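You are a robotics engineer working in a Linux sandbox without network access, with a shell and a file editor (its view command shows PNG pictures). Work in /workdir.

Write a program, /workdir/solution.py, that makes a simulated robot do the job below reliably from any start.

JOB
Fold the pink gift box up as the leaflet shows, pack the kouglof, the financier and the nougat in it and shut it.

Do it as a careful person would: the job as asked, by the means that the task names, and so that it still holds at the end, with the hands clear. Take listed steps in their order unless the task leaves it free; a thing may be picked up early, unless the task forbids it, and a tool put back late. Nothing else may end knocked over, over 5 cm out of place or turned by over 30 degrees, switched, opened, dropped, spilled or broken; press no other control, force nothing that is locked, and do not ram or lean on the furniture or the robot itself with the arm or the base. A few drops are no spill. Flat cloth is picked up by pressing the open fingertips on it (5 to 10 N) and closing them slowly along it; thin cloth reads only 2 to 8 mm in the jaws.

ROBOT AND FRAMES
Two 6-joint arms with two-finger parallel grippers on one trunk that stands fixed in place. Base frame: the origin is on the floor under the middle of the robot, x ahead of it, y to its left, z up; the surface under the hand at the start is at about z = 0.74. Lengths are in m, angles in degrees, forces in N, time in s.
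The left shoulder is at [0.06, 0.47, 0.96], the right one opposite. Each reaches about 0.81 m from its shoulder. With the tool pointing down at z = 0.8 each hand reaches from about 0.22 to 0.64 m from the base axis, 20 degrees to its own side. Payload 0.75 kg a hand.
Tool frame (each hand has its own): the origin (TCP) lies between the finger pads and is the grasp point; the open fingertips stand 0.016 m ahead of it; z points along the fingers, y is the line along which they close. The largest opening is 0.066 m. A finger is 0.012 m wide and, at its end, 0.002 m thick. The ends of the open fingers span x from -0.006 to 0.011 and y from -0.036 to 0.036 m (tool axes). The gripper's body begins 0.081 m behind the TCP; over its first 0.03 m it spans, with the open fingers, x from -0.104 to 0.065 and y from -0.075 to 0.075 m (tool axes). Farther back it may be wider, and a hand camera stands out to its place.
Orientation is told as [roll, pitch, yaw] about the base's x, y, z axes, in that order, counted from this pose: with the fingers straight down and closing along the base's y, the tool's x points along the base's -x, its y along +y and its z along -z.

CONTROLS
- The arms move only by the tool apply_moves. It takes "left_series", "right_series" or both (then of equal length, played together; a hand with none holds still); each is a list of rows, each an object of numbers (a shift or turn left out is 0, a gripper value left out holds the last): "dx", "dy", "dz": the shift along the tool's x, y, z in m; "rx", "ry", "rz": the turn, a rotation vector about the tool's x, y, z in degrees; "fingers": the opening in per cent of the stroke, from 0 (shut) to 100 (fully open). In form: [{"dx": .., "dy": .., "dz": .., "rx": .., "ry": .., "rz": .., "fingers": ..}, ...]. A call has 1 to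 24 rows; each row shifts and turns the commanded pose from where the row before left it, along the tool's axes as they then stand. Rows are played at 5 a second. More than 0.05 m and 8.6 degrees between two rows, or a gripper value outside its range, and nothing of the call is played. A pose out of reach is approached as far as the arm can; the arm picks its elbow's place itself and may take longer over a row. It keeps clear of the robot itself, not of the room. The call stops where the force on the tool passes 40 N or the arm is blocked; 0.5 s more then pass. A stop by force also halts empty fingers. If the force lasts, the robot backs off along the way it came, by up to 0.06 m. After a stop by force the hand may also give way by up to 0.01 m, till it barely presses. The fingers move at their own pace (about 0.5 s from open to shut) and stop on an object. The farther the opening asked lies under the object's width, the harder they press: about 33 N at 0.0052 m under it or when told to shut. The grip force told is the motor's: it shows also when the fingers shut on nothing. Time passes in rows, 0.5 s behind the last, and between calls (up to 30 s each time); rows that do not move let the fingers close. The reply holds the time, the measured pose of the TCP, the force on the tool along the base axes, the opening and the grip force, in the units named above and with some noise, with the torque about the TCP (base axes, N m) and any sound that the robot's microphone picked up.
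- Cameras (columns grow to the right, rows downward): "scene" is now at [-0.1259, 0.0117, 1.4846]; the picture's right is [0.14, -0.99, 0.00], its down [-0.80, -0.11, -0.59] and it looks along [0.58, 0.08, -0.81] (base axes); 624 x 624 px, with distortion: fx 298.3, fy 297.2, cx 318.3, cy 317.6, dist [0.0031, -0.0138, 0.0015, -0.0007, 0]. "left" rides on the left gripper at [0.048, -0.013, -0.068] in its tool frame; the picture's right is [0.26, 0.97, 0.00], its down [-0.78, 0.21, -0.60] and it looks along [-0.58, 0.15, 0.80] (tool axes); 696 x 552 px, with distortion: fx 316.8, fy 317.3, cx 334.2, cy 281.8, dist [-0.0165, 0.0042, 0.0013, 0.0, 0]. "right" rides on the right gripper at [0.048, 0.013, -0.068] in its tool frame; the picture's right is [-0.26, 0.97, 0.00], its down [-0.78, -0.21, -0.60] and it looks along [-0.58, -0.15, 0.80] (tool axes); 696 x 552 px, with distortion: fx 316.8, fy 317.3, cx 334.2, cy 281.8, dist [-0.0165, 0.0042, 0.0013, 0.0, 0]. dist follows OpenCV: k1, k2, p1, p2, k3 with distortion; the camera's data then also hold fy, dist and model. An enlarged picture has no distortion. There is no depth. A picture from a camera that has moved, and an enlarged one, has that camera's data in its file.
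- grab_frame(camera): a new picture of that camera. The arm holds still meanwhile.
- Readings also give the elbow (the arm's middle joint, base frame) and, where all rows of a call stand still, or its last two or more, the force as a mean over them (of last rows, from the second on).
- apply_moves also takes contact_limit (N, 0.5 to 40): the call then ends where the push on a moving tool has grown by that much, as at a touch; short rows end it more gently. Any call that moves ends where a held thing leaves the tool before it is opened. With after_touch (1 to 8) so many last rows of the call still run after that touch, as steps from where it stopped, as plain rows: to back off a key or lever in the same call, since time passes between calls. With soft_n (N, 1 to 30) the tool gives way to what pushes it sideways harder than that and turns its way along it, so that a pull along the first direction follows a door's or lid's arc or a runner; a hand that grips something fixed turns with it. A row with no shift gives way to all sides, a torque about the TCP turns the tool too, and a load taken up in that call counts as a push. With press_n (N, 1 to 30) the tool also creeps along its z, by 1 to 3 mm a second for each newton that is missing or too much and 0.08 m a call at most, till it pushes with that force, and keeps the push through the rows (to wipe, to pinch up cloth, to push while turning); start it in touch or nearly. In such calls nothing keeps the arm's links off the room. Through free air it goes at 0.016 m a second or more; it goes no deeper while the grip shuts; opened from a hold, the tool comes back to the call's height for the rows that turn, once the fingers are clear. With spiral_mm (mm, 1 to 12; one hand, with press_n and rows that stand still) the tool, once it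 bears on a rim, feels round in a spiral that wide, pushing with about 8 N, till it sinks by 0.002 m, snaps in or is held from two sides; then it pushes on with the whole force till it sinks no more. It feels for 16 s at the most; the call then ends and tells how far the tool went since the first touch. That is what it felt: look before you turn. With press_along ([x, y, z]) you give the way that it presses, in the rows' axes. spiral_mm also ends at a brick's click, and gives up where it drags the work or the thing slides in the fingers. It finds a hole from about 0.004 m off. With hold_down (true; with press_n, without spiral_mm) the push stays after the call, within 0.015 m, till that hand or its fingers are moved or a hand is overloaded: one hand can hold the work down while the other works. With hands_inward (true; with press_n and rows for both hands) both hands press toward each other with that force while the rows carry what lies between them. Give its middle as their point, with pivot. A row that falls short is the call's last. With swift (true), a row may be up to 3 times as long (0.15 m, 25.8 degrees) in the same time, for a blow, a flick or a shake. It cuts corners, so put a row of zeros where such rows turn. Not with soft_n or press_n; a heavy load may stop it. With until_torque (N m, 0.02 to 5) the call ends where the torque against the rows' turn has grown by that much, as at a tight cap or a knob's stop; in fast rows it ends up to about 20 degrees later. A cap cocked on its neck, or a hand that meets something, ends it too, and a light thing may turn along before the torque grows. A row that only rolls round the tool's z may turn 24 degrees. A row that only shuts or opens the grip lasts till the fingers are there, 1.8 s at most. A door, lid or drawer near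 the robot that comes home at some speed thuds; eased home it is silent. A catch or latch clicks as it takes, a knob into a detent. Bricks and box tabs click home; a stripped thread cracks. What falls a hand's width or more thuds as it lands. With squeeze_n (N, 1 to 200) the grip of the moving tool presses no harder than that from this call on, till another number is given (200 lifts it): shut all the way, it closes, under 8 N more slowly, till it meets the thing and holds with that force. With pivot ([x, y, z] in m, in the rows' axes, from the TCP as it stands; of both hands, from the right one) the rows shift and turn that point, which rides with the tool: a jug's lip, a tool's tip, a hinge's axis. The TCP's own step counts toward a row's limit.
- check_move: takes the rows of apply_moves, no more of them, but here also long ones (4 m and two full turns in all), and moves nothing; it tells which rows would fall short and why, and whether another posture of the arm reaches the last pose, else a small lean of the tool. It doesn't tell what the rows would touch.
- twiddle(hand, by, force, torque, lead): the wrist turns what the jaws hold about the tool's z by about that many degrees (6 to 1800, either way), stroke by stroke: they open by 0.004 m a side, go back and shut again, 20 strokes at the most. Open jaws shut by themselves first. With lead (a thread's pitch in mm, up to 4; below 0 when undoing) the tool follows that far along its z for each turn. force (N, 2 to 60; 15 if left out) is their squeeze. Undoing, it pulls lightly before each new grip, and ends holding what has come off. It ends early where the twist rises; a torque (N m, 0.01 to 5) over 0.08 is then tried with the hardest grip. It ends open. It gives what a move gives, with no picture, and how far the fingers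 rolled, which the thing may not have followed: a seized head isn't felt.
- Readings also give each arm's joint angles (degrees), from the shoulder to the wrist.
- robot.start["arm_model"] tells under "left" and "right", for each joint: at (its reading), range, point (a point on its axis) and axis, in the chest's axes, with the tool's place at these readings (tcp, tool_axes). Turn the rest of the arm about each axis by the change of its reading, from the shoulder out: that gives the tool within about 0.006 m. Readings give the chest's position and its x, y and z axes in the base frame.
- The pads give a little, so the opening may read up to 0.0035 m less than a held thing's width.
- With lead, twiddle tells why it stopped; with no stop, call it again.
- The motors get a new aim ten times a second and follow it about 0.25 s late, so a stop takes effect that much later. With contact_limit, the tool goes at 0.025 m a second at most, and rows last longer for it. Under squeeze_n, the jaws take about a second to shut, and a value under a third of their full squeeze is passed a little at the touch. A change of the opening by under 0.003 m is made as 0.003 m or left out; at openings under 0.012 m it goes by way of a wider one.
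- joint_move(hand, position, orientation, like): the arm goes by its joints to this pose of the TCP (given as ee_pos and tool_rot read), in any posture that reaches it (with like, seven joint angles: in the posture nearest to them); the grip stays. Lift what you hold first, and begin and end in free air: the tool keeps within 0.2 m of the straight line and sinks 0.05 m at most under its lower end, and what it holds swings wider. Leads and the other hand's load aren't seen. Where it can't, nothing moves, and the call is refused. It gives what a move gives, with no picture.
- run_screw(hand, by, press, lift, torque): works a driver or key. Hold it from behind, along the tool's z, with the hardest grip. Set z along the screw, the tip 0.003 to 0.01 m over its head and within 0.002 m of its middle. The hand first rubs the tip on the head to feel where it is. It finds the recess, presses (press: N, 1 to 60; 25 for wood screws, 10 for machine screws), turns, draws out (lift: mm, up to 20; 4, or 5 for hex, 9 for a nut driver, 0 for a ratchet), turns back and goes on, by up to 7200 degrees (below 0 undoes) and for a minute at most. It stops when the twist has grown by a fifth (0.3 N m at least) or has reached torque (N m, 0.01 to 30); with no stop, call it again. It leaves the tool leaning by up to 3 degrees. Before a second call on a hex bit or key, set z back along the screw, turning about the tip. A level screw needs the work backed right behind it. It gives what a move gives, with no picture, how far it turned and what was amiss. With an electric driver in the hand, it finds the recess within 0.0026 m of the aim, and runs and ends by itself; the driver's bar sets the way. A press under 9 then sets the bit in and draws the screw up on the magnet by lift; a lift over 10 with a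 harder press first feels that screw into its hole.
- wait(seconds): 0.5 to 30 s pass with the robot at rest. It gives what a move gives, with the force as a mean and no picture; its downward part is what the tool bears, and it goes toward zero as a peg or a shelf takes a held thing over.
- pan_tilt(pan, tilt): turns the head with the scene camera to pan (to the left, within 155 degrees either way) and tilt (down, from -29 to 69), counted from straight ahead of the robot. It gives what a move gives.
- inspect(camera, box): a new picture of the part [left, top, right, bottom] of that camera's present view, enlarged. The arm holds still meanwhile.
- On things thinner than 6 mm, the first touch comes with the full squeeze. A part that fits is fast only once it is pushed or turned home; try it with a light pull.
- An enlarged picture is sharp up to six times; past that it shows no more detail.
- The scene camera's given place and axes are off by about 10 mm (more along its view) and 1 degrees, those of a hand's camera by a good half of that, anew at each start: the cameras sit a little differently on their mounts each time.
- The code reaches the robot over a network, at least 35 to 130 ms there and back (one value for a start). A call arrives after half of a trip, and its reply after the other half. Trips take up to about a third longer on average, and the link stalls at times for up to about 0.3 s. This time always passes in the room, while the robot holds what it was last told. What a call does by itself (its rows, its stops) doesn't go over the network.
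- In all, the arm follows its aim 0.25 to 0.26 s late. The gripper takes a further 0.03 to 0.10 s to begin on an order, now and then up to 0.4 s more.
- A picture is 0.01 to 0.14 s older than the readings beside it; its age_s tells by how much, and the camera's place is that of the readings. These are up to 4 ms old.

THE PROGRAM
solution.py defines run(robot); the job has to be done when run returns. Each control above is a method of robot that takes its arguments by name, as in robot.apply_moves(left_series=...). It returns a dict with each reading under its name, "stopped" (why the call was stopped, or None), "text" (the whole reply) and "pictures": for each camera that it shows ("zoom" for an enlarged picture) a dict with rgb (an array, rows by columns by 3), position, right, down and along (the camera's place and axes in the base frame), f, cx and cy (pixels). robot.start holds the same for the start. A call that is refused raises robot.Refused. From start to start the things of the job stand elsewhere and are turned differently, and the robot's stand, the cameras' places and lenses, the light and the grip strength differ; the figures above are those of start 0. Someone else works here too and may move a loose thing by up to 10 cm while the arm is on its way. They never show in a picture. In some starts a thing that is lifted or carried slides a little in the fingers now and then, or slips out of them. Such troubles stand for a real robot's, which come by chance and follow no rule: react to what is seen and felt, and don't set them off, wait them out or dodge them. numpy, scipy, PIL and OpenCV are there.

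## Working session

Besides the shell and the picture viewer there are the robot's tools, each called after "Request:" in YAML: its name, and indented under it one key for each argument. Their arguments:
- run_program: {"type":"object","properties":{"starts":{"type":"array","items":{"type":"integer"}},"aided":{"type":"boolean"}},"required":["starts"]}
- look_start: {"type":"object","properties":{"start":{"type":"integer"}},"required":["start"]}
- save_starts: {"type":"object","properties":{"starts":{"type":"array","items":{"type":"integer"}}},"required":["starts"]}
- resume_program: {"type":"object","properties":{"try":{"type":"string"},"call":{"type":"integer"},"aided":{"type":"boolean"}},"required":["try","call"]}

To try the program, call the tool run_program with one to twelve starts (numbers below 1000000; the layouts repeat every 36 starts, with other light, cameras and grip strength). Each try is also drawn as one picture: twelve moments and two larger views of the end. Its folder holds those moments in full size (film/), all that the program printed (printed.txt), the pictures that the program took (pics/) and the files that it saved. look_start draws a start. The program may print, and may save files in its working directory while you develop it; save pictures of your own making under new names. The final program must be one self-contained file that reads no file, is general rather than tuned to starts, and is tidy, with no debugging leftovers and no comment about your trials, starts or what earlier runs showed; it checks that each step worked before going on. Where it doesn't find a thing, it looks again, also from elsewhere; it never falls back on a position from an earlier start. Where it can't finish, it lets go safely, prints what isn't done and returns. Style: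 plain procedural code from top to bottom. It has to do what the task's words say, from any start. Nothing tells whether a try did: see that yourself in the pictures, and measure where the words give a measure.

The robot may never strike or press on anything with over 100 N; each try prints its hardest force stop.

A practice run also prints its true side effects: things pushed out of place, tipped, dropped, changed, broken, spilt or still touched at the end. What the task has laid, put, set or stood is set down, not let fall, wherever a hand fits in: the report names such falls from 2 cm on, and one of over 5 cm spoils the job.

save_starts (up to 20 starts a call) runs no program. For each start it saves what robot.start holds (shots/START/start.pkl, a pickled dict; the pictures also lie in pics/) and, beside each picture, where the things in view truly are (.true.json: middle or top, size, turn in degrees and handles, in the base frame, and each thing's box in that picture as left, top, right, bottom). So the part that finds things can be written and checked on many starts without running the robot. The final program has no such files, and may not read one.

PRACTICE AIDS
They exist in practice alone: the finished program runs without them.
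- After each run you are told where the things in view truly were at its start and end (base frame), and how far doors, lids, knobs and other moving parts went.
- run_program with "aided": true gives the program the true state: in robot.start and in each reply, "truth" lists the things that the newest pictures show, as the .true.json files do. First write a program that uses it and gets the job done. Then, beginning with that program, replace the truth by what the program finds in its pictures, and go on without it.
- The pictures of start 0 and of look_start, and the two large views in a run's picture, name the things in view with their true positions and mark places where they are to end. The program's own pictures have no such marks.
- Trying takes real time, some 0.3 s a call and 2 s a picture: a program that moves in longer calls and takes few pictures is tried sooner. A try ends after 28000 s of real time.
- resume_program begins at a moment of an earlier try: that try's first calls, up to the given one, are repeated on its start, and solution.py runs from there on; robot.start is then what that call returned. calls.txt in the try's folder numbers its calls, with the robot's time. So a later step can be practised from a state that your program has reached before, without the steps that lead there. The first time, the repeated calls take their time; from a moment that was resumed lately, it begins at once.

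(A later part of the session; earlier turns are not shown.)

```bash
cd /workdir/src; cat d_ops.py; cat e_fold.py; cat dbg.py; cat t14.py
```

```text
# ---------------------------------------------------------------- touching the box

TIP_HALF_WIDTH = 6.25


def stance(azimuth, tilt, camera):
    """Tool axes in the box frame: the shaft leans by `tilt` toward `azimuth`, and the camera is toward the azimuth `camera`."""
    shaft = along(*direction(azimuth, tilt))
    return tool_axes(shaft, np.cross(-shaft, along(*direction(camera, 90))))


def backed(goal, length=0, height=0):
    """The waypoint drawn back along the tool and lifted."""
    return key(goal.pose[0] - goal.pose[1][:, 2] * length + Z * height, goal.pose[1], goal.opening)


def arrive(hand, goal, length=0, height=90):
    travel(hand, backed(goal, length, height))
    move(hand, goal, step=20)
    settle(hand)


def press(hand, point, axes, newtons, length=30, height=50):
    """Set the shut fingertips on a point and lean on it."""
    arrive(hand, key(point + Z * (8 + TIP_HALF_WIDTH * abs(axes[2, 0])), axes, 0), length, height)
    state.arms[hand].idle = force(hand)[2]
    lean(hand, newtons, 8)


def lean(hand, newtons, drop=0):
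    """Make the fingertips press down with this force."""
    arm = state.arms[hand]
    for _ in range(6):
        move(hand, key(arm.aim[0] - Z * drop, arm.aim[1], None, Z * (2 - newtons)), step=4)
        missing = newtons - (force(hand)[2] - arm.idle)
        if -0.3 * newtons < missing < 0.2 * newtons:
            return
        drop = 3 if missing > 0.8 * newtons else missing / 9
    if missing > 0.5 * newtons:
        raise Trouble("the %s hand finds no hold" % hand)


def insist(hand, limit=12):
    """Push harder until the hand, held back by the card, has come to its waypoint."""
    arm = state.arms[hand]
    (point, axes), push, extra = arm.aim, arm.push, 0
    for _ in range(3):
        short = (point - actual(hand)[0]) @ unit(push)
        if short < 1 or extra == limit:
            return
        extra = min(limit, extra + 1.2 * short)
        move(hand, key(point + extra * unit(push), axes, None, push), step=4)


def let_go(hand, length=30, height=60):
    move(hand, backed(here(hand), 0, 16), step=8)
    move(hand, backed(here(hand), length, height))


def drag(hands, *goal):
    """Slide the box to a new place (x, y, yaw) under the fingertips that press on it."""
    arms = {hand: state.arms[hand] for hand in hands}
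    for _ in range(4):
        change = vec(*goal) - [state.box[k] for k in ("x", "y", "yaw")]
        change[2] *= len(arms) > 1
        if np.linalg.norm(change[:2]) < 7 and abs(change[2]) < 2.5:
            return
        paths = {}
        for hand, arm in arms.items():
            grip = (actual(hand)[0] - at(0, 0, 0)) * (1, 1, 0)
            count = math.ceil((np.linalg.norm(change[:2]) + 3 * abs(change[2])) / 10)
            centre, load = at(0, 0, arm.aim[0][2] - TABLE), arm.push * Z
            track = [(centre + share * change * (1, 1, 0) + turn(Z, share * change[2]) @ grip,
                      turn(Z, share * change[2]) @ arm.aim[1]) for share in np.linspace(0, 1, count + 1)]
            paths[hand] = [key(*b, 0, load - 0.48 * load[2] * unit(b[0] - a[0])) for a, b in zip(track, track[1:])]
            paths[hand] += [paths[hand][-1], key(*track[-1], 0, load)]
        play(paths)
        for name, step in zip(("x", "y", "yaw"), change):
            state.box[name] += step
        look()
    raise Trouble("the box does not slide to its place")


def crease_frame(name, offset, camera, side=0, spin=0):
    """A function that gives waypoints in a plane across the crease between the floor and a wall.

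    It takes a point (outward, up) from the crease, the elevation of the hand's shaft
    over the outward direction, and which tip is there: -1 inner, 1 outer, 0 both.
    The shaft leans out of that plane by `side`, toward the side where the camera is.
    """
    panel = PANELS[name]
    outward, aside = along(*panel.outward), along(*direction(camera, 90))
    origin = at(*(panel.hinge[:2] + np.abs(panel.outward[1::-1]) * offset), CARD / 2)
    sign = np.sign(tool_axes(Z, outward)[:, 0] @ aside)

    def waypoint(place, elevation, opening, tip=0, push=(0, 0), width=None):
        shaft = outward * cos(elevation) + Z * sin(elevation)
        across = outward * sin(elevation) - Z * cos(elevation)
        point = (origin + outward * place[0] + Z * place[1] - across * tip * (width or opening) / 2
                 + shaft * TIP_HALF_WIDTH * abs(sin(side)))
        return key(point, tool_axes(shaft * cos(side) + aside * sin(side), sign * across) @ turn(Z, spin), opening,
                   outward * push[0] + Z * push[1])

    return waypoint


def polar(radius, angle):
    return radius * vec(cos(angle), sin(angle))


# ---------------------------------------------------------------- folding

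def rest(seconds):
    call("wait", seconds=seconds)


def level(hand, w, reach):
    """Press both open fingertips down, the outer one on the table; return the elevation and depth at which both bear."""
    def outer_share():
        axis = np.cross(w((1, 0), 90, 0).pose[0] - w((0, 0), 90, 0).pose[0], Z)
        return 1000 * np.array(state.reading[hand + "_moment"]) @ axis / (OPEN / 2)

    arrive(hand, w((reach, 8), 86, OPEN, 1))
    idle, depth = outer_share(), -2
    move(hand, *[w((reach, 0.5), 86, OPEN, 1, (0, -n)) for n in (0, 3, 6, 9, 12, 14, 16, 18)], step=3)
    for elevation in np.arange(86, 91, 0.5):
        move(hand, w((reach, -1.5 - depth), elevation, OPEN, 1, (0, -20)), step=3)
        if outer_share() - idle < -0.4 * force(hand)[2] < -6:
            break
        depth += np.clip((23 - force(hand)[2]) / 4, 0, 2) - (force(hand)[2] > 32)
    return elevation, depth


def scoop(hand, w, hinge, width, top, squeeze=18):
    """Pinch a flat panel between its edge and the card behind its crease, and tip it up."""
    heel = hinge + width + 5 - OPEN
    span = hinge + width - heel
    elevation, depth = level(hand, w, heel + OPEN)
    move(hand, *[w((heel, 1.5 - depth), elevation, span - 12, -1, (0, -21), span)] * 4, step=2, squeeze_n=squeeze)
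    trace=[]; e0=elevation
    for elevation in np.arange(94, 91 + top, 4):
        move(hand, w((heel, 2 - depth), elevation, span - 14, -1, (0, -21), span - 2), angle=3)
        trace.append('%d:%.0f/%.0f,%.0f'%(elevation,gap(hand),state.reading.get(hand+'_finger_force',0),force(hand)[2]))
        if gap(hand) < span - 12 and not DRY:
            break
        depth += np.clip((24 - force(hand)[2]) / 8, -1, 1)
    else:
        rest(4)
    DRY or print('    scoop e0 %.1f d %.1f'%(e0,depth),*trace[:1],*trace[-2:])
    held = gap(hand)
    move(hand, w((heel, 2), elevation, held, -1), w((heel, 9), elevation, OPEN, -1, width=held), squeeze_n=200)
    move(hand, w((heel, 30), elevation, OPEN, -1), w((heel, 50), 90, OPEN, -1))


def chain_point(*links):
    """The end of a chain of panels, each given by its length and its angle to the one before."""
    return sum(polar(length, angle) for (length, _), angle in zip(links, np.cumsum([a for _, a in links])))


def springback(angle):
    return math.copysign(min(abs(angle), max(14, 4 + 0.4 * abs(angle))), angle)


def tip_up(hand, w, name, hinge, width, top=40):
    """Scoop a flat panel until its edge stays off the table.  `w` makes the crease's frame."""
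    for _ in range(5):
        scoop(hand, w(), hinge, width, top)
        state.box[name] = 20
        look()
        if state.box[name] > 12:
            return
    raise Trouble("the %s panel does not come off the table" % name)


def steps(start, end, size):
    return np.linspace(start, end, math.ceil(abs(end - start) / size) + 1)[1:]


def hold_floor(hand, u, v, newtons, azimuths, tilts, cameras, folds=None):
    """Press the box on the table at a point of its floor."""
    point = at(u, v, CARD + 3)
    axes = stance(*easiest(hand, lambda *how: [key(point, stance(*how), 0)], azimuths, tilts, cameras, folds=folds))
    press(hand, at(u, v, CARD), axes, newtons, 70, 10)


def overfold_back():
    """Push the back wall over from behind, just under the lid."""
    w = crease_frame("back", 0, 180)

    def behind(radius, angle, elevation, newtons):
        return w(polar(radius, angle) + polar(3.5, angle - 90), elevation, 45, -1, polar(newtons, angle + 90))

    move("left", w(polar(232, 44), 64, 45, -1), behind(190, 44, 63, 0), behind(175, 65, 58, 1), behind(150, 85, 58, 2),
         behind(100, 92, 58, 3), step=20)
    move("left", behind(47, 95, 58, 5), step=10)
    move("left", *[behind(46, a, 58 + (a - 95) * 0.1, 5 + (a - 95) * 0.14) for a in steps(95, 147, 4)], step=5)
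    insist("left")
    rest(11)
    st("left", w, ['back', 'lid', 'right back ear'])
    move("left", behind(50, 120, 60, 3), behind(50, 95, 58, 0), behind(55, 75, 55, 0), step=10)
    move("left", backed(here("left"), 130))
    state.box.update(back=85, lid=-10)


def fold_front():
    """Hook the front wall's edge with the outer finger and fold the wall over."""
    start = state.box["front"]

    def plan(offset, side):
        w = crease_frame("front", offset, 0, side)

        def hooked(angle):
            depth = np.interp(angle, (20, 50), (start, 15))
            tip = polar(57.3, angle) - polar(depth, 78) if angle < 78 else polar(57.3 - depth, angle)
            return w(tip + polar(1.5, angle - 90), np.interp(angle, (90, 145), (78, 66)),
                     np.interp(angle, (50, 90), (OPEN, 40)), 1,
                     polar(np.interp(angle, (20, 45, 90, 147), (3, 4, 6, 9)), max(angle, 55) + 90))

        return [w((66, 5), 78, OPEN, 1), w((64, 0), 78, OPEN, 1, (0, -1)), w((52, 0), 78, OPEN, 1, (-2, 0)),
                *[hooked(angle) for angle in steps(start, 147, 4)]]

    keys = plan(*easiest("left", lambda *how: plan(*how)[::4], (55, 45, 35), (-8, 0, -16, 8, -24), ignore=["front"]))
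    arrive("left", keys[0], 0, 70)
    move("left", *keys[1:3], step=3)
    w = crease_frame("front", 0, 0)
    for part in (keys[3:10], keys[10:22], keys[22:]):
        move("left", *part, step=5); st("left", w, ['front', 'back'])
    insist("left")
    rest(11)
    st("left", w, ['front', 'right front ear'])
    move("left", *[key(*k.pose, k.opening) for k in keys[-2:-18:-3]])
    move("left", backed(here("left"), 40))
    state.box["front"] = 87


def fold_ear(hand, wall):
    """Poke an ear round into the box with the shut fingertips."""
    name, out, front = hand + " " + wall + " ear", -HANDS[hand], 1 if wall == "front" else -1
    start = state.box[name]

    def behind(angle, how, clear=0, newtons=0):
        axes, shift = placements({**state.box, name: angle})[name]
        azimuth, swerve, tilt, camera = how
        azimuth = front * (swerve * angle / 140 - azimuth)
        return key(shift + axes @ vec(out * 141, -front * 72, -4 - clear),
                   stance(azimuth if out > 0 else 180 - azimuth, tilt, camera), 0, axes[:, 2] * newtons)

    how = easiest(hand, lambda *how: [behind(start, how, 17)] + [behind(angle, how) for angle in (50, 100, 140)],
                  (10, -5, 25), (25, 0, 50), (30, 38, 46, 20), range(0, 360, 45), ignore=[name])
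    arrive(hand, behind(start, how, 17), 60, 0)
    move(hand, *[behind(a, how, 0, np.interp(a, (0, 140), (1, 3))) for a in steps(start, 140, 8)], step=6)
    rest(9)
    peek(name, keep=False); tell(hand)
    move(hand, *[behind(a, how) for a in steps(140, 85, 12)], behind(80, how, 8))
    move(hand, backed(here(hand), 60))
    state.box[name] = 85


def side_frame(hand, plan, spins=(0,)):
    """The frame across a side wall's crease in which the hand has most room for plan(frame)."""
    def frame(camera, lean, spin):
        return crease_frame(hand + " outer", -4 - lean / 3, camera, -lean * np.sign(camera), spin)

    strip = [hand + part for part in (" outer", " top", " inner", " front ear", " back ear")]
    return frame(*easiest(hand, lambda *how: plan(frame(*how)), (90, -90), (8, 0, 16, 24, -8), spins, ignore=strip))


def raise_side(hand):
    """Hook the side strip's end with the outer finger and bend the strip up."""
    edge = chain_point((65, 0), (55.8, state.box[hand + " inner"]))[0]

    def plan(w):
        return [w((edge + 9, 4), 66, OPEN, 1), w((edge + 7, 0), 66, OPEN, 1), w((edge - 9, 0), 66, OPEN, 1, (-2, 0))] + [
            w(polar(radius, angle), 66 - angle / 6, np.interp(angle, (35, 80), (OPEN, 45)), 1, polar(3, max(angle, 50) + 90))
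            for radius, angle in ((104, 8), (95, 20), (85, 35), (76, 50), (72, 65), (72, 80), (72, 91))]

    w = side_frame(hand, plan)
    keys = plan(w)
    arrive(hand, keys[0], 0, 60)
    move(hand, *keys[1:], step=6)
    rest(5)
    move(hand, w(polar(72, 70), 53, 45, 1), w(polar(80, 42), 55, 45, 1), step=10)
    move(hand, backed(here(hand), 70))
    state.box.update({hand + " outer": 38, hand + " top": 1, hand + " inner": 38})


def SP(hand,w,tag=''): st(hand, w, [hand + p for p in (' outer', ' top', ' inner', ' front ear', ' back ear')] + ['front', 'back'],tag)


def roll_over(hand, home):
    """Push the outer wall upright and roll the inner wall over the ears; with `home`, set its tab in the floor."""
    def plan(w):
        def rolled(angle, elevation):
            tip = vec(-6.9, 58.1) + polar(np.interp(angle, (180, 270), (34, 30)), angle) + polar(1.5, angle - 90)
            return w(tip, elevation, (1.5 - tip[0]) / sin(elevation), -1, polar(4, angle + 90) - (4, 0))

        return [w((74, 70), 52, 53, -1), w((52, 72), 52, 53, -1, (-2, 0)), w((12, 80), 52, 53, -1, (-4, 0)),
                w((-13, 76), 52, 53, -1, (-4, -1)), w((-32, 68), 54, 51, -1, (-4, -2)),
                *[rolled(*pair) for pair in ((180, 57), (200, 68), (220, 79), (240, 86))]]

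    w = side_frame(hand, plan)
    keys = plan(w)
    arrive(hand, keys[0], 50, 0)
    move(hand, *keys[1:], step=6, angle=4)
    SP(hand,w,'240')
    if home:
        move(hand, w((1.5, 33), 90, 18, 1, (0, -2))); SP(hand,w,'18')
        move(hand, *[w((-3.5, 33), 90, 0, 0, (0, -3))] * 4, squeeze_n=16); SP(hand,w,'shut')
        for z,f in ((31,12),(28,20),(24,26)):
            move(hand, w((-3.5, z), 90, 0, 0, (0, -f)), step=2); SP(hand,w,'down')
        move(hand, w((-3.5, 28), 90, 10), w((-3.5, 28), 90, 26), w((-3.5, 75), 90, 26), squeeze_n=200)
    else:
        rest(5)
        move(hand, *[key(*k.pose, k.opening) for k in keys[-2::-1]], step=15)
    state.box.update({hand + part: 90 for part in (" outer", " top", " inner")})


def crease_top(hand):
    """Fold the narrow top of a side wall down with the ends of the shut fingers."""
    def plan(w):
        return [w((66, 26), 48, 0), w((44, 28), 48, 0, 0, (-1, 0)), w((24, 44), 48, 0, 0, (-2, 0)), w((6, 50), 48, 0, 0, (-3, 0)),
                w((6, 58), 48, 0, 0, (-2, 0)), w((1, 65), 48, 0, 0, (-2, 0)), w((-1.5, 65), 50, 0, 0, polar(8, 220)),
                w((-3.5, 64), 60, 0, 0, polar(15, 238)), w((-5, 62), 75, 0, 0, polar(20, 255)), w((-5, 59.6), 90, 0, 0, polar(22, 265))]

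    w = side_frame(hand, plan, (90,-90,60,-60))
    keys = plan(w)
    arrive(hand, keys[0], 50, 0)
    move(hand, *keys[1:5], step=6)
    for k in keys[5:]:
        move(hand, k, step=3, angle=3); SP(hand,w,'top')
    rest(8); SP(hand,w,'held')
    move(hand, w((-5, 62), 90, 0), w((0, 95), 85, 0), step=10)


# ---- development aids
import pickle, base64, zlib, time
np.set_printoptions(linewidth=200, suppress=True, precision=1)
DRY = False
D = SimpleNamespace(n=0, log=[], views=[], truth={}, last=[], t0=time.time())
_call = call
def call(name, **arguments):
    r = _call(name, **arguments); D.n += 1
    if r.get('pictures'):
        D.last = r.get('truth', [])
        for t in D.last: D.truth[t['name'].replace('pink gift box ', '')] = t
    if name == 'apply_moves':
        D.log.append((D.n, [k[:-7] for k in arguments if k.endswith('_series')], {h: (a.command, a.aim, a.push, a.way.copy(), a.sag.copy(), a.offset.copy(), a.opening) for h, a in state.arms.items()},
                      {k: v for k, v in r.items() if k not in ('pictures', 'truth', 'text')}))
        if r.get('sound') or r.get('sounds'): print('   SOUND call', D.n, r.get('sound') or r.get('sounds'))
        elif any(w in r['text'] for w in ('click', 'thud', 'crack', 'heard')): print('   SOUND call', D.n, [l for l in r['text'].split('\n') if any(w in l for w in ('click', 'thud', 'crack', 'heard'))])
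    return r
_as_view = as_view
def as_view(picture, camera):
    v = _as_view(picture, camera)
    D.views.append((D.n, camera, picture, {k: x for k, x in state.reading.items() if k not in ('pictures', 'truth', 'text')}, dict(getattr(state, 'box', {})), D.last, dict(state.mounts), {h: a.offset for h, a in state.arms.items()}))
    return v
def dump():
    pickle.dump((D.log, D.views), open('log.pkl', 'wb'))
def mark(name):
    s = {k: v for k, v in vars(state).items() if k not in ('robot', 'reading', 'shots')}
    if 'overview' in s: s['overview'] = SimpleNamespace(**{**vars(s['overview']), 'rgb': np.zeros((624, 1, 1), 'u1')})
    open('mark_%s.txt' % name, 'w').write(base64.b64encode(zlib.compress(pickle.dumps((D.n, s)))).decode())
    print('MARK', name, 'call', D.n, 'clock', state.reading.get('clock'), 'real %.0f' % (time.time() - D.t0))
def restore(robot):
    DRY or open('resume.txt','w').write(RESUME)
    D.n, s = pickle.loads(zlib.decompress(base64.b64decode(RESUME)))
    vars(state).update(s); state.robot = robot; state.shots = []; state.reading = robot.start
    if 'left_ee_pos' not in robot.start: call('wait', seconds=0.5)
NAMES = {'front wall': 'front', 'back wall': 'back', 'tuck flap': 'flap'}
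for _s in ('left', 'right'): NAMES.update({_s + ' outer wall': _s + ' outer', _s + ' wall top': _s + ' top', _s + ' inner wall': _s + ' inner', _s + ' lid wing': _s + ' wing'})
def truth_box(last=None, box=None):
    b = dict(box if box is not None else state.box); last = D.last if last is None else last
    for t in last:
        n = t['name'].replace('pink gift box ', '')
        if n == 'pink gift box': b['x'], b['y'], b['yaw'], b['tilt'] = t['centre'][0] * 1000, t['centre'][1] * 1000, t['yaw'], t['tilt']
        if 'now' in t and NAMES.get(n, n) in PANELS: b[NAMES.get(n, n)] = t['now']
    return b
def short(b):
    return '(%.0f %.0f %.1f%s) ' % (b['x'], b['y'], b['yaw'], ' tilt %s' % b['tilt'] if b.get('tilt') else '') + ', '.join('%s %.0f' % (''.join(w[0] for w in h.split()) if ' ' in h else h, b[h]) for h in HINGES if abs(b[h]) > 1.4)
def peek(tag, points=None, keep=True):
    v = close_up(np.vstack(corners(state.box)) if points is None else points, 40)
    b = truth_box(); print('#%d' % D.n, tag, short(b))
    if keep: state.box = b
    return v
def tell(hand, tag=''):
    a = state.arms[hand]; B = turn(Z, state.box['yaw']); p, R = actual(hand)
    print('   ', tag, hand[0], 'tip', B.T @ (p - at(0, 0, 0)), 'err', B.T @ (p - a.aim[0]), 'F', B.T @ force(hand), 'gap %.1f %.1fN' % (gap(hand), state.reading[hand + '_finger_force']))
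def st(hand,w,panels,tag=''):
    o=w((0,0),90,0).pose[0]; out=w((1,0),90,0).pose[0]-o
    p,R=actual(hand); t=p+R[:,1]*np.sign(R[:,1]@out)*gap(hand)/2
    close_up([o],40); b=truth_box()
    print(' %s tip %.1f %.1f F %.1f %.1f g %.1f/%.0fN a %s (%.0f %.0f %.0f)'%(tag,(t-o)@out,t[2]-TABLE,force(hand)@out,force(hand)[2],gap(hand),state.reading[hand+'_finger_force'],[b[p] for p in panels],b['x'],b['y'],b['yaw']))

def look(tag='', **spreads):
    v = close_up(np.vstack(corners(state.box)), 60)
    t = truth_box(box={**state.box, 'x': state.box['x'] - 8, 'y': state.box['y'] - 2})
    print('#%d' % D.n, tag, short(t)); t.pop('tilt', 0)
    state.box = {**t, 'x': t['x'] + 8, 'y': t['y'] + 2}

MN=['q1','q2','q3','q4','q5','q6','plat','table','other','box']
def note(hand,best,m):
    bad=' '.join('%s %.0f'%(n,v) for n,v in zip(MN,m) if v<(9 if best[0]!='travel' else 4))
    if bad or (DRY and best[0]!='travel'): print('   plan',hand[0],*[np.round(b).tolist() if not isinstance(b,str) else b for b in best],'|',bad)
_restore=restore
def restore(robot):
    _restore(robot)
    if not hasattr(state,'obstacles'): state.obstacles=np.array([(700+0.2*z,y,TABLE+z) for y in range(-20,330,15) for z in range(0,280,15)],float)
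def run(robot):
    try:
        restore(robot); hand='right'
        crease_top(hand); look(); mark('top')
        roll_over(hand,True); look(); mark('rolled')
    except Trouble as e: print('TROUBLE',e)
    finally: dump()
```

View /tmp/leaf.png

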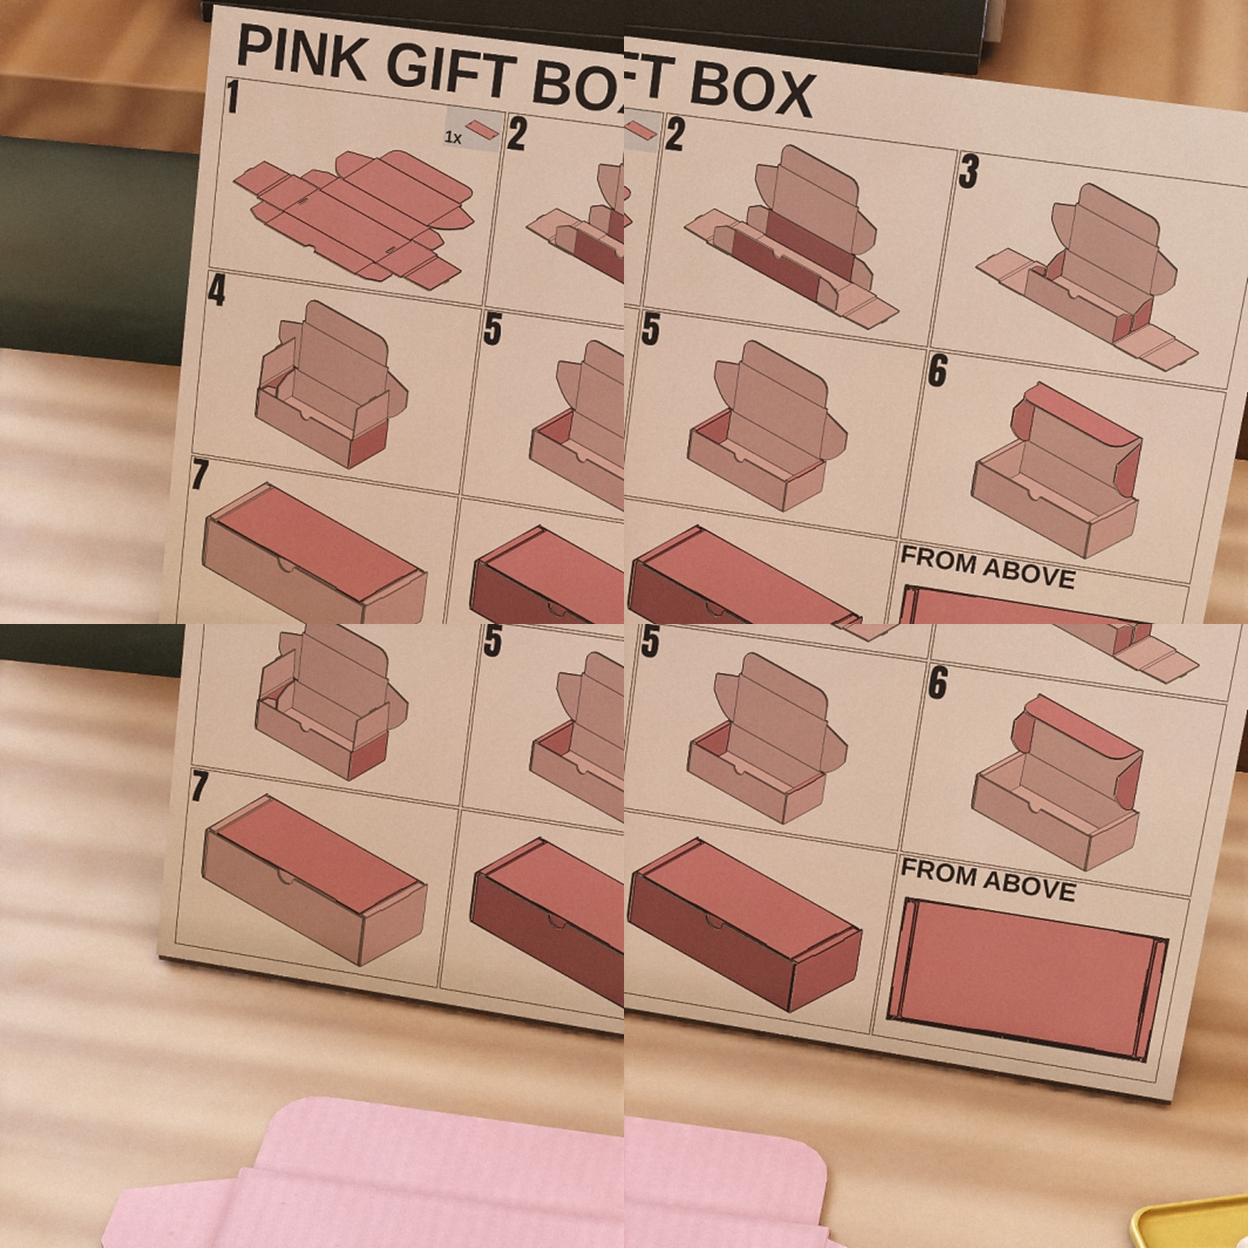

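```bash
cd /workdir; ls runs | tail -20; for r in 054 055 056; do echo == $r; cat runs/${r}_start8/printed.txt | cut -c1-220 | tail -60; done
```

```text
037_start8
038_start8
039_start8
040_start8
041_start8
042_start8
043_start8
044_start8
045_start8
046_start8
047_start8
048_start8
049_start8
050_start8
051_start8
052_start8
053_start8
054_start8
055_start8
056_start8
== 054
  tip 2.1 29.4 F 4.4 2.5 g 45.4/0N a [90.4, 12.2, 106.4, 91.5, 90.1, 79.0, 74.8] (350 127 -101)
  tip 2.8 26.8 F 4.6 2.1 g 38.2/0N a [89.2, 9.7, 125.4, 90.9, 89.2, 79.0, 74.8] (350 127 -101)
  tip 0.7 27.1 F 5.4 3.3 g 28.4/3N a [90.4, 18.2, 128.3, 90.5, 89.9, 79.0, 74.9] (350 127 -101)
  tip 0.7 27.0 F 5.9 6.0 g 19.9/12N a [90.4, 34.9, 124.5, 89.9, 89.9, 79.0, 75.0] (350 127 -101)
  tip 0.6 25.1 F -6.7 1.9 g 15.0/16N a [90.4, 44.4, 123.4, 89.9, 89.9, 79.1, 75.8] (350 127 -101)
#367  (349 127 -101.0) front 79, back 76, lid -25, flap 14, lfe -14, lbe -21, li 20, rfe 90, rbe 84, ro 70, rt 22, ri 81
MARK rolled call 367 clock 569.4 real 82
   plan r -45 14 90 | q2 1 other 8 box -2
   plan r travel 1 | other -15
#376  (348 129 -101.0) front 79, back 76, lid -25, flap 14, lfe -14, lbe -21, li 20, rfe 90, rbe 84, ro 42, rt 22, ri 83
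MARK hr call 376 clock 584.4 real 106
#382 left front ear (348 129 -101.0) front 83, back 76, lid -25, flap 14, lfe 144, lbe -21, li 20, rfe 90, rbe 84, ro 42, rt 22, ri 83
     l tip [-81.  -31.3  24.7] err [ 0.5 -2.6 -2. ] F [-1.  -0.9  1.8] gap 0.0 19.8N
#385  (348 129 -101.0) front 83, back 76, lid -25, flap 14, lfe 86, lbe -21, li 20, rfe 90, rbe 84, ro 42, rt 22, ri 83
#393 left back ear (348 129 -101.0) front 83, back 72, lid -25, flap 14, lfe 86, lbe 145, li 20, rfe 90, rbe 84, ro 42, rt 22, ri 83
     l tip [-77.6  34.   33.3] err [3.9 3.9 5.4] F [-0.3  0.6  0.9] gap 0.0 19.7N
#396  (348 129 -101.0) front 83, back 72, lid -25, flap 14, lfe 86, lbe 86, li 20, rfe 90, rbe 84, ro 42, rt 22, ri 83
MARK lears call 396 clock 638.9 real 200
#406  (348 129 -101.0) front 83, back 72, lid -25, flap 14, lfe 86, lbe 86, lo 36, li 45, rfe 90, rbe 83, ro 42, rt 22, ri 83
MARK lraised call 406 clock 666.0 real 241
   plan l -90 -8 | other -8
  tip 1.7 33.4 F 2.4 -1.6 g 43.3/1N a [90.4, 10.2, 106.5, 89.9, 89.9, 82.6, 71.7] (349 129 -101)
  tip 1.8 33.1 F 2.2 2.5 g 37.1/1N a [90.4, 10.0, 120.6, 90.0, 90.0, 82.6, 71.7] (349 129 -101)
  tip 1.5 32.5 F 2.2 6.3 g 28.3/3N a [90.4, 16.8, 127.2, 90.0, 90.0, 82.5, 71.8] (349 129 -101)
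  tip 1.2 32.2 F 1.9 11.6 g 23.0/22N a [90.3, 27.1, 125.4, 89.8, 89.8, 82.5, 71.8] (349 129 -101)
  tip 1.2 31.2 F -2.0 12.9 g 21.1/18N a [90.1, 33.9, 122.0, 89.6, 89.5, 82.5, 72.4] (349 129 -101)
#427  (349 129 -101.0) front 82, back 72, lid -25, flap 14, lfe 86, lbe 86, lo 64, lt 16, li 80, rfe 90, rbe 83, ro 42, rt 22, ri 83
MARK tray call 429 clock 698.5 real 297
== 055
 (20, 26, 4) tip 0.8 24.0 F 8.1 7.6 g 25.9/4N a [90.4, 27.7, 125.5, 79.0, 75.0] (350 127 -101)
 (14, 25, 6) tip 1.0 16.4 F 2.5 11.3 g 26.2/6N a [90.4, 33.4, 124.3, 79.0, 75.0] (350 127 -101)
 (10, 24, 8) tip 1.2 11.8 F 1.1 11.6 g 25.3/6N a [90.3, 37.0, 123.5, 79.0, 75.2] (350 127 -101)
 (7, 24, 10) tip 1.5 2.2 F 0.3 6.2 g 25.1/5N a [90.3, 39.0, 123.3, 79.0, 75.4] (350 127 -101)
 (4, 24, 14) tip 1.3 1.9 F 4.7 15.1 g 24.6/4N a [90.3, 39.5, 122.8, 79.0, 75.6] (350 127 -101)
 (18, 14, 12) tip 1.1 1.7 F -9.3 7.8 g 23.9/11N a [90.3, 39.6, 123.2, 79.0, 75.9] (350 127 -101)
 (9, 14, 12) tip 2.0 1.3 F -12.7 3.8 g 22.0/13N a [90.4, 41.8, 123.3, 79.1, 76.2] (349 126 -101)
 (9, 20, 12) tip 2.0 1.4 F -6.6 12.9 g 21.8/12N a [90.4, 42.2, 123.0, 79.1, 76.5] (349 126 -101)
 (9, 20, 22) tip 1.9 1.4 F -4.1 14.9 g 21.7/21N a [90.4, 42.4, 122.9, 79.1, 76.7] (349 126 -101)
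 (9, 26, 22) tip 2.1 1.5 F -10.6 20.5 g 21.4/19N a [90.4, 42.9, 122.8, 79.1, 76.8] (349 126 -101)
 open tip 8.1 4.2 F -2.5 -3.2 g 24.4/2N a [90.4, 47.1, 121.8, 79.1, 77.5] (348 126 -101)
#386  (348 126 -101.0) front 79, back 78, lid -25, flap 14, lfe -14, lbe -21, li 20, rfe 89, rbe 84, ro 61, rt 25, ri 77
MARK rolled call 386 clock 583.2 real 108
== 056
 top tip 2.5 61.5 F 0.7 -1.7 g 0.0/20N a [89.5, 24.5, 71.6, 89.9, 89.3, 79.1, 77.6] (348 126 -101)
 top tip -1.1 63.9 F 5.2 3.5 g 0.0/21N a [90.6, 25.8, 71.6, 90.9, 90.8, 79.1, 77.6] (348 126 -101)
 top tip -4.6 63.7 F 4.9 10.4 g 0.0/20N a [93.1, 36.3, 71.6, 106.0, 103.9, 79.1, 77.6] (348 126 -101)
 top tip -6.5 62.2 F 3.3 16.0 g 0.0/20N a [93.2, 59.1, 66.8, 107.1, 104.3, 79.1, 77.5] (348 126 -101)
 top tip -6.3 61.7 F 2.6 21.4 g 0.0/20N a [93.0, 67.4, 56.6, 105.2, 103.7, 79.1, 77.5] (348 126 -101)
 held tip -6.2 61.6 F 3.3 21.5 g 0.0/21N a [92.8, 69.3, 55.0, 103.9, 103.4, 79.1, 78.0] (348 126 -101)
#404  (348 126 -101.0) front 79, back 78, lid -25, flap 14, lfe -14, lbe -21, li 20, rfe 91, rbe 84, ro 53, rt 40, ri 61
MARK top call 404 clock 614.2 real 116
 240 tip -10.0 50.0 F 4.2 15.7 g 26.0/3N a [102.8, 50.7, 52.4, 144.2, 147.5, 71.0, 71.6] (349 126 -101)
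 18 tip -10.6 52.5 F -3.7 14.5 g 23.9/14N a [102.6, 37.8, 66.4, 142.1, 147.3, 69.5, 71.7] (349 126 -101)
 shut tip -6.4 55.3 F -9.2 13.3 g 23.0/14N a [97.9, 32.3, 73.0, 134.0, 123.4, 64.6, 71.8] (349 126 -101)
 down tip -6.7 55.1 F -3.8 25.7 g 23.0/14N a [98.5, 31.9, 73.6, 134.9, 126.1, 65.4, 71.7] (349 126 -101)
 down tip -8.0 54.5 F -7.1 29.9 g 23.1/14N a [100.2, 31.8, 73.6, 137.7, 134.9, 67.4, 71.7] (349 126 -101)
 down tip -9.5 52.9 F -7.6 33.8 g 23.4/15N a [102.0, 32.8, 72.7, 141.2, 144.4, 70.2, 71.7] (349 126 -101)
#421  (349 126 -101.0) front 71, back 72, lid -25, flap 14, lfe -13, lbe -19, li 20, rfe 92, rbe 88, ro 64, rt 40, ri 67
MARK rolled call 421 clock 637.0 real 166
```

```bash
cd /workdir/src; cat mk.sh dry.py remark.py; cat t13.py t12.py; cat t10.py t11.py; cat c_cal.py
```

```text
#!/bin/bash
# mk.sh [-r RUNDIR MARK] files...
cd /workdir/src
R="RESUME = None"
if [ "$1" = "-r" ]; then case $3 in c[0-9]*) python3 remark.py $2 ${3#c};; esac; d=$(ls -d /workdir/runs/$2* | head -1); R="RESUME = '$(cat $d/mark_$3.txt)'"; grep "MARK $3 " $d/printed.txt || true; shift 3; fi
{ cat [a-c]_*.py cz_room.py; cat $(ls [d-y]_*.py 2>/dev/null) /dev/null; cat dbg.py; echo "$R"; cat "$@"; } > ../solution.py
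python3 -m py_compile ../solution.py
# dry run of ../solution.py: kinematics only.  usage: dry.py [python statements run after restore]
import sys,os,traceback
os.chdir('/tmp'); G={'__name__':'sol'}
chk=open('/workdir/src/chk.py').read()
exec(open('/workdir/solution.py').read(),G); exec(chk[chk.index('def block'):],G); globals().update(G)
LEAF=float(os.environ.get('LEAF',700)); seen={}
class R: start={'left_ee_pos':0,'clock':0}
def where():
    f=[x for x in traceback.extract_stack() if x.filename=='<string>']
    return ' '.join('%s:%d'%(x.name,x.lineno) for x in f[:3] if x.name not in('move','play'))
def fplay(paths,**o):
    n=max(map(len,paths.values())); w=where()
    for i in range(n):
        for h,rows in paths.items():
            r=rows[min(i,len(rows)-1)]; a=state.arms[h]; a.aim,a.push,a.opening=r.pose,r.push,r.opening
            q=inverse(h,r.pose); m=np.minimum(q-JOINT_LOW,JOINT_HIGH-q); m[4]+=3
            def note(k,v,x=''):
                if (w,h[0],k) not in seen or v<seen[w,h[0],k][0]: seen[w,h[0],k]=(v,x)
            if not m.min()>4: note('joint',np.nan_to_num(m.min(),nan=-999),(q.round(),r.pose[0].round()))
            if (i%3==0 or i==n-1) and 'drag' not in w:
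                other=G['here']([x for x in HANDS if x!=h][0])
                for s in G['check'](h,r,state.box,[p for p in PANELS if not os.environ.get('BOX')],other,8,LEAF).split('] ')[1].split(', '):
                    if s: note(s.rsplit(' ',1)[0],float(s.rsplit(' ',1)[1]))
nop=lambda *a,**k:None
def flean(h,n,drop=0): G['move'](h,key(state.arms[h].aim[0]-Z*drop,state.arms[h].aim[1],None,Z*(2-n)))
G.update(play=fplay,actual=lambda h:state.arms[h].aim,force=lambda h:-state.arms[h].push,gap=lambda h:state.arms[h].opening,lean=flean,
         call=lambda *a,**k:{'text':'','stopped':None},**{k:nop for k in('look','mark','tell','dump','peek','st','settle','insist','close_up','photograph')})
_lv=G['level']; G['level']=lambda h,w,r:(G['arrive'](h,w((r,0),86,OPEN,1)),(87,0))[1]
_r=G['reachable']; _sw=G['swing']
def restore(robot):
    G_restore(robot); exec(' '.join(sys.argv[1:]),G)
G_restore=G['restore']; G['restore']=restore; G['DRY']=True
G['run'](R)
last=None
for (w,h,k),(v,x) in seen.items():
    print(('\n'+w+' '+h+':' if (w,h)!=last else ''),k,'%.0f'%v,*x,end=';'); last=w,h
print()
# remark.py RUN CALL BASEMARKFILE : makes mark_cCALL.txt in the run's folder from its log
import sys,glob,pickle,zlib,base64,os
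exec(open('/workdir/src/a_base.py').read())
d=glob.glob('/workdir/runs/%s_*'%sys.argv[1])[0]; n=int(sys.argv[2])
src=sorted(glob.glob(d+'/mark_*.txt'),key=os.path.getmtime)
src=[s for s in src if not os.path.basename(s)[5:].lstrip('c')[:-4].isdigit()]
txt=open(src[0]).read() if src else open(d+'/resume.txt').read()
_,s=pickle.loads(zlib.decompress(base64.b64decode(txt)))
log,views=pickle.load(open(d+'/log.pkl','rb'))
e=[l for l in log if l[0]<=n][-1]
for h,(command,aim,push,way,sag,offset,opening) in e[2].items():
    a=s['arms'][h]; a.command,a.aim,a.push,a.way,a.sag,a.offset,a.opening=command,aim,push,way,sag,offset,opening
    a.joints=inverse(h,aim); _,pv,ln=chain(h,a.joints); a.give=np.cross(ln,aim[0]-pv)@push/STIFFNESS
v=[v for v in views if v[0]<=n]
if v: s['box']=v[-1][4]
open(d+'/mark_c%d.txt'%n,'w').write(base64.b64encode(zlib.compress(pickle.dumps((n,s)))).decode())
def run(robot):
    try:
        restore(robot)
        hold_floor('left',-65,0,22,(-90,180,-135),(8,14,20),(0,180)); roll_over('right'); look(); mark('rolled')
        let_go('left',60,20); hold_floor('right',30,0,25,(0,-45,-90),(8,14,20,26),(180,0,-90,90)); look(); mark('hr')
        for wall in('front','back'): fold_ear('left',wall); look()
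        mark('lears'); raise_side('left'); look(); mark('lraised')
        roll_over('left'); look(); let_go('right',60,20); mark('tray')
    except Trouble as e: print('TROUBLE',e)
    finally: dump()
def run(robot):
    try:
        restore(robot); hand='left'
        hold_floor('right',135,5,27,(-15,0,-30),(30,36,42,47),(-90,)); fold_front(); look(); mark('front')
        let_go('right',80,20); hold_floor('left',-30,0,25,(-90,180,-135),(8,14,20),(0,)); look(); mark('hl')
        for wall in('front','back'): fold_ear('right',wall); look()
        mark('ears')
        raise_side('right'); look(); mark('raised')
    except Trouble as e: print('TROUBLE',e)
    finally: dump()
P3=['back','lid','flap']
def lid_key(w,back,lid,opening,tip=0,share=1,out=0):
    f=7.5*(springback(back)-0.93*springback(lid))/57.8*share
    p=chain_point((57.8,back),(83+out,lid))+polar(1.5*tip,back+lid-90)
    return w(p,back+lid,opening,tip,polar(f,back+90))
def run(robot):
    try:
        restore(robot); look(); hand='left'
        for k in range(3):
            w=crease_frame('back',-20,(-1,0,0))
            scoop(hand,w,157.5,51.8,40); look()
            if state.box['flap']>12: break
        mark('s')
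        f0=20 if DRY else state.box['flap']
        if f0<10: return
        w=crease_frame('back',0,(-1,0,0))
        e=chain_point((157.5,0),(51.8,f0))
        move(hand,w((e[0]+10,45),78,OPEN,1),w((e[0]+10,4),78,OPEN,1)); settle(hand)
        move(hand,w((e[0]+8,0),78,OPEN,1),w((e[0]-4,0),78,OPEN,1,(-2,0)),step=4)
        def hooked(s):
            el=78-25*s
            return w(chain_point((57.8,28*s),(99.7,20*s),(51.8,f0+6*s))-polar(e[1]+8*s,el),el,OPEN,1,(-2,0.5))
        for lo in(0,.5):
            move(hand,*[hooked(lo+s/20) for s in range(1,11)]); st(hand,w,P3,lo+.5)
        move(hand,lid_key(w,28,20,OPEN,1,0,30),lid_key(w,28,20,OPEN,1,0),step=8); st(hand,w,P3,'deep'); photograph(hand)
        move(hand,lid_key(w,28,20,3,1,0),*[lid_key(w,28,20,0,0,0)]*3); st(hand,w,P3,'shut'); mark('g')
        way=[(28,20),(60,15),(90,0),(110,-20),(125,-38),(136,-50)]
        for a,b in zip(way,way[1:]):
            move(hand,lid_key(w,(a[0]+b[0])/2,(a[1]+b[1])/2,0),lid_key(w,*b,0),step=8,angle=3); st(hand,w,P3,b)
        rest(8); st(hand,w,P3,'held')
        move(hand,lid_key(w,120,-45,0,0,.5),lid_key(w,100,-35,0,0,.2),lid_key(w,80,-26,0,0,0),step=10); st(hand,w,P3,'back')
        move(hand,lid_key(w,80,-26,OPEN,0,0),lid_key(w,80,-26,OPEN,0,0,85)); look(); mark('back')
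    except Trouble as e: print('TROUBLE',e)
    finally: dump()
P3=['back','lid','flap','right wing']
def lid_key(w,back,lid,opening,tip=0,across=0,down=0,out=0):
    p=chain_point((57.8,back),(97+out,lid))+polar(1.5*tip,back+lid-90)
    return w(p,back+lid,opening,tip,polar(across,back+lid+90)-polar(down,back+lid))
def run(robot):
    try:
        restore(robot); hand='left'
        w=crease_frame('back',0,(-1,0,0),0)
        move(hand,*[lid_key(w,b,l,0,0,f) for b,l,f in((60,14,3),(80,12,4),(100,10,5))],step=12,angle=5); rest(4); st(hand,w,P3,'first')
        move(hand,lid_key(w,75,5,0,0,1),lid_key(w,50,4,0),step=20); move(hand,lid_key(w,50,4,50),backed(w(polar(228,52),62,50))); st(hand,w,P3,'free'); mark('b')
        def behind(r,a,el,f): return w(polar(r,a)+polar(3.5,a-90),el,45,-1,polar(f,a+90))
        move(hand,w(polar(232,46),64,45,-1),behind(190,46,63,0)); st(hand,w,P3,'under')
        move(hand,behind(175,65,58,1),behind(150,85,58,2),behind(100,92,58,3),step=20); st(hand,w,P3,'upright')
        move(hand,behind(50,95,58,5),step=10); st(hand,w,P3,'knee')
        for a in (110,125,135,143):
            move(hand,behind(50,a,58+(a-95)*0.55,5+(a-95)*0.12),step=4); st(hand,w,P3,a)
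        rest(8); st(hand,w,P3,'held')
        move(hand,behind(50,120,65,3),behind(50,95,58,0),behind(55,75,55,0),step=10); move(hand,backed(here(hand),130)); st(hand,w,P3,'off'); peek('end'); mark('back')
    except Trouble as e: print('TROUBLE',e)
    finally: dump()


# ---------------------------------------------------------------- calibration

MOUNT_SPREAD = {"scene": vec(1, 1, 1, 8, 8, 12), "left": vec(0.6, 0.6, 0.6, 4, 4, 6), "right": vec(0.6, 0.6, 0.6, 4, 4, 6)}
OFFSET_SPREAD = vec(1.5, 1.5, 1.5, 3, 3, 3)


def park_key(hand):
    return key((270, 430 * HANDS[hand], 985), TOOL_DOWN, OPEN)


def find_blank():
    """Look for the flat blank on the whole table."""
    for _ in range(3):
        state.overview = photograph("scene")
        box, quality = search(state.overview, flat_box(360, 160, -90), 260, range(-180, 180, 4))
        if quality > 0.3:
            return box
    raise Trouble("the flat box is not in sight")


def survey_poses(hand, count):
    """Poses, as unlike as may be, from which a hand's camera looks down on the blank."""
    far = max(540, max(c[:, 0].max() for c in corners(state.box)) - 20)
    found = []
    for (u, v), height, azimuth, tilt, spin in itertools.product(
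            ((-130, 50), (0, 110), (130, 50)), (95, 165), range(0, 360, 45), (12, 30, 46), range(0, 360, 45)):
        axes = tool_axes(direction(azimuth, tilt), direction(spin, 90))
        look = axes @ unit((-0.3, 0, 0.95))
        if look[2] > -0.78:
            continue
        pose = at(u, v, 0) + look * height / look[2], axes
        wrist = pose[0] - axes @ WRIST_TO_TIPS
        q = inverse(hand, pose)
        if (reachable(hand, pose, 14) and abs(q[3]) < 95 and q[4] > 25 and pose[0][0] > 235
                and max(wrist[0], pose[0][0] + 60) + 50 < far and np.linalg.norm(wrist - shoulder(hand)) > 260):
            found.append(q)
    if len(found) < 3 * count:
        raise Trouble("the %s hand cannot look at the blank" % hand)
    found = np.array(found)
    scaled = found / (25, 35, 60, 35, 35, 90)
    picked = [np.argmin(np.abs(scaled - np.median(scaled, axis=0)).sum(1))]
    while len(picked) < count:
        picked.append(np.argmax(np.linalg.norm(scaled[:, None] - scaled[picked], axis=2).min(1)))
    return [forward(hand, q) for q in sorted(found[picked], key=lambda q: q[5] + q[3] / 2)]


def adjust(shots):
    """Fit the joints' offsets, the cameras' mounts and the blank's place to all edges seen so far."""
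    cameras, boxes = list(state.mounts), list({id(box): box for _, box, _ in shots}.values())
    spread = np.r_[np.concatenate([MOUNT_SPREAD[c] for c in cameras]), OFFSET_SPREAD, OFFSET_SPREAD,
                   np.tile((30, 30, 4), len(boxes))]
    starts = [vec(box["x"], box["y"], box["yaw"]) for box in boxes]

    def apply(x):
        state.mounts = dict(zip(cameras, x[:18].reshape(3, 6)))
        for hand, offset in zip(HANDS, x[18:30].reshape(2, 6)):
            state.arms[hand].offset = offset
        for box, start, change in zip(boxes, starts, x[30:].reshape(-1, 3)):
            box["x"], box["y"], box["yaw"] = start + change
        for view, _, _ in shots:
            view.pose = camera_pose(view)

    def errors(x):
        apply(x)
        return np.concatenate([edge_errors(*shot) for shot in shots])

    rough = least_squares(lambda x: np.r_[errors(x * spread) / 3, x], np.zeros(len(spread)), loss="soft_l1",
                          max_nfev=25).x
    apply(least_squares(lambda x: np.r_[errors(x * spread) / 1.5, x / 2], rough, loss="cauchy", max_nfev=25).x * spread)
    return [np.median(np.abs(edge_errors(*shot))) for shot in shots]


def survey_shot(view, box):
    """Match one picture with the flat blank, though its camera's place is known only roughly."""
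    told = view.pose
    seen, _ = search(view, box, 70, range(-12, 13, 2))
    back = turn(Z, box["yaw"] - seen["yaw"])
    view.pose = back @ (told[0] - (seen["x"], seen["y"], 0)) + (box["x"], box["y"], 0), back @ told[1]
    edges = fit_camera(view, box, (24, 14, 8, 4, 3))
    view.pose = told
    return edges and (view, box, edges)


def calibrate(hand):
    """Learn where the hand really is from how its camera sees the flat blank."""
    arm = state.arms[hand]
    box = find_blank()
    shots = [survey_shot(close_up(np.vstack(corners(box))), box)]
    state.box = box
    for pose in survey_poses(hand, 8):
        play({hand: swing(hand, key(*pose, OPEN)) + [key(*pose, OPEN)]})
        shots.append(survey_shot(photograph(hand), box))
    play({hand: swing(hand, park_key(hand))})
    state.shots += [shot for shot in shots if shot]
    misfits = adjust(state.shots)
    print(hand, np.round(misfits, 2), [len(s[2][0]) for s in state.shots], np.round(arm.offset, 2), np.round(state.mounts[hand], 1))
    state.overview.pose = camera_pose(state.overview)
    for name, other in state.arms.items():
        other.joints = inverse(name, other.aim)
        other.aim = forward(name, other.joints + other.offset - getattr(other, "known", 0))
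        other.joints, other.known = inverse(name, other.aim), other.offset


def begin(robot):
    state.robot, state.reading, state.shots = robot, robot.start, []
    state.arms = {hand: new_arm(hand) for hand in HANDS}
    state.mounts = {camera: np.zeros(6) for camera in MOUNT_SPREAD}
    play({hand: swing(hand, park_key(hand)) for hand in HANDS})
    call("pan_tilt", pan=10, tilt=53)
```

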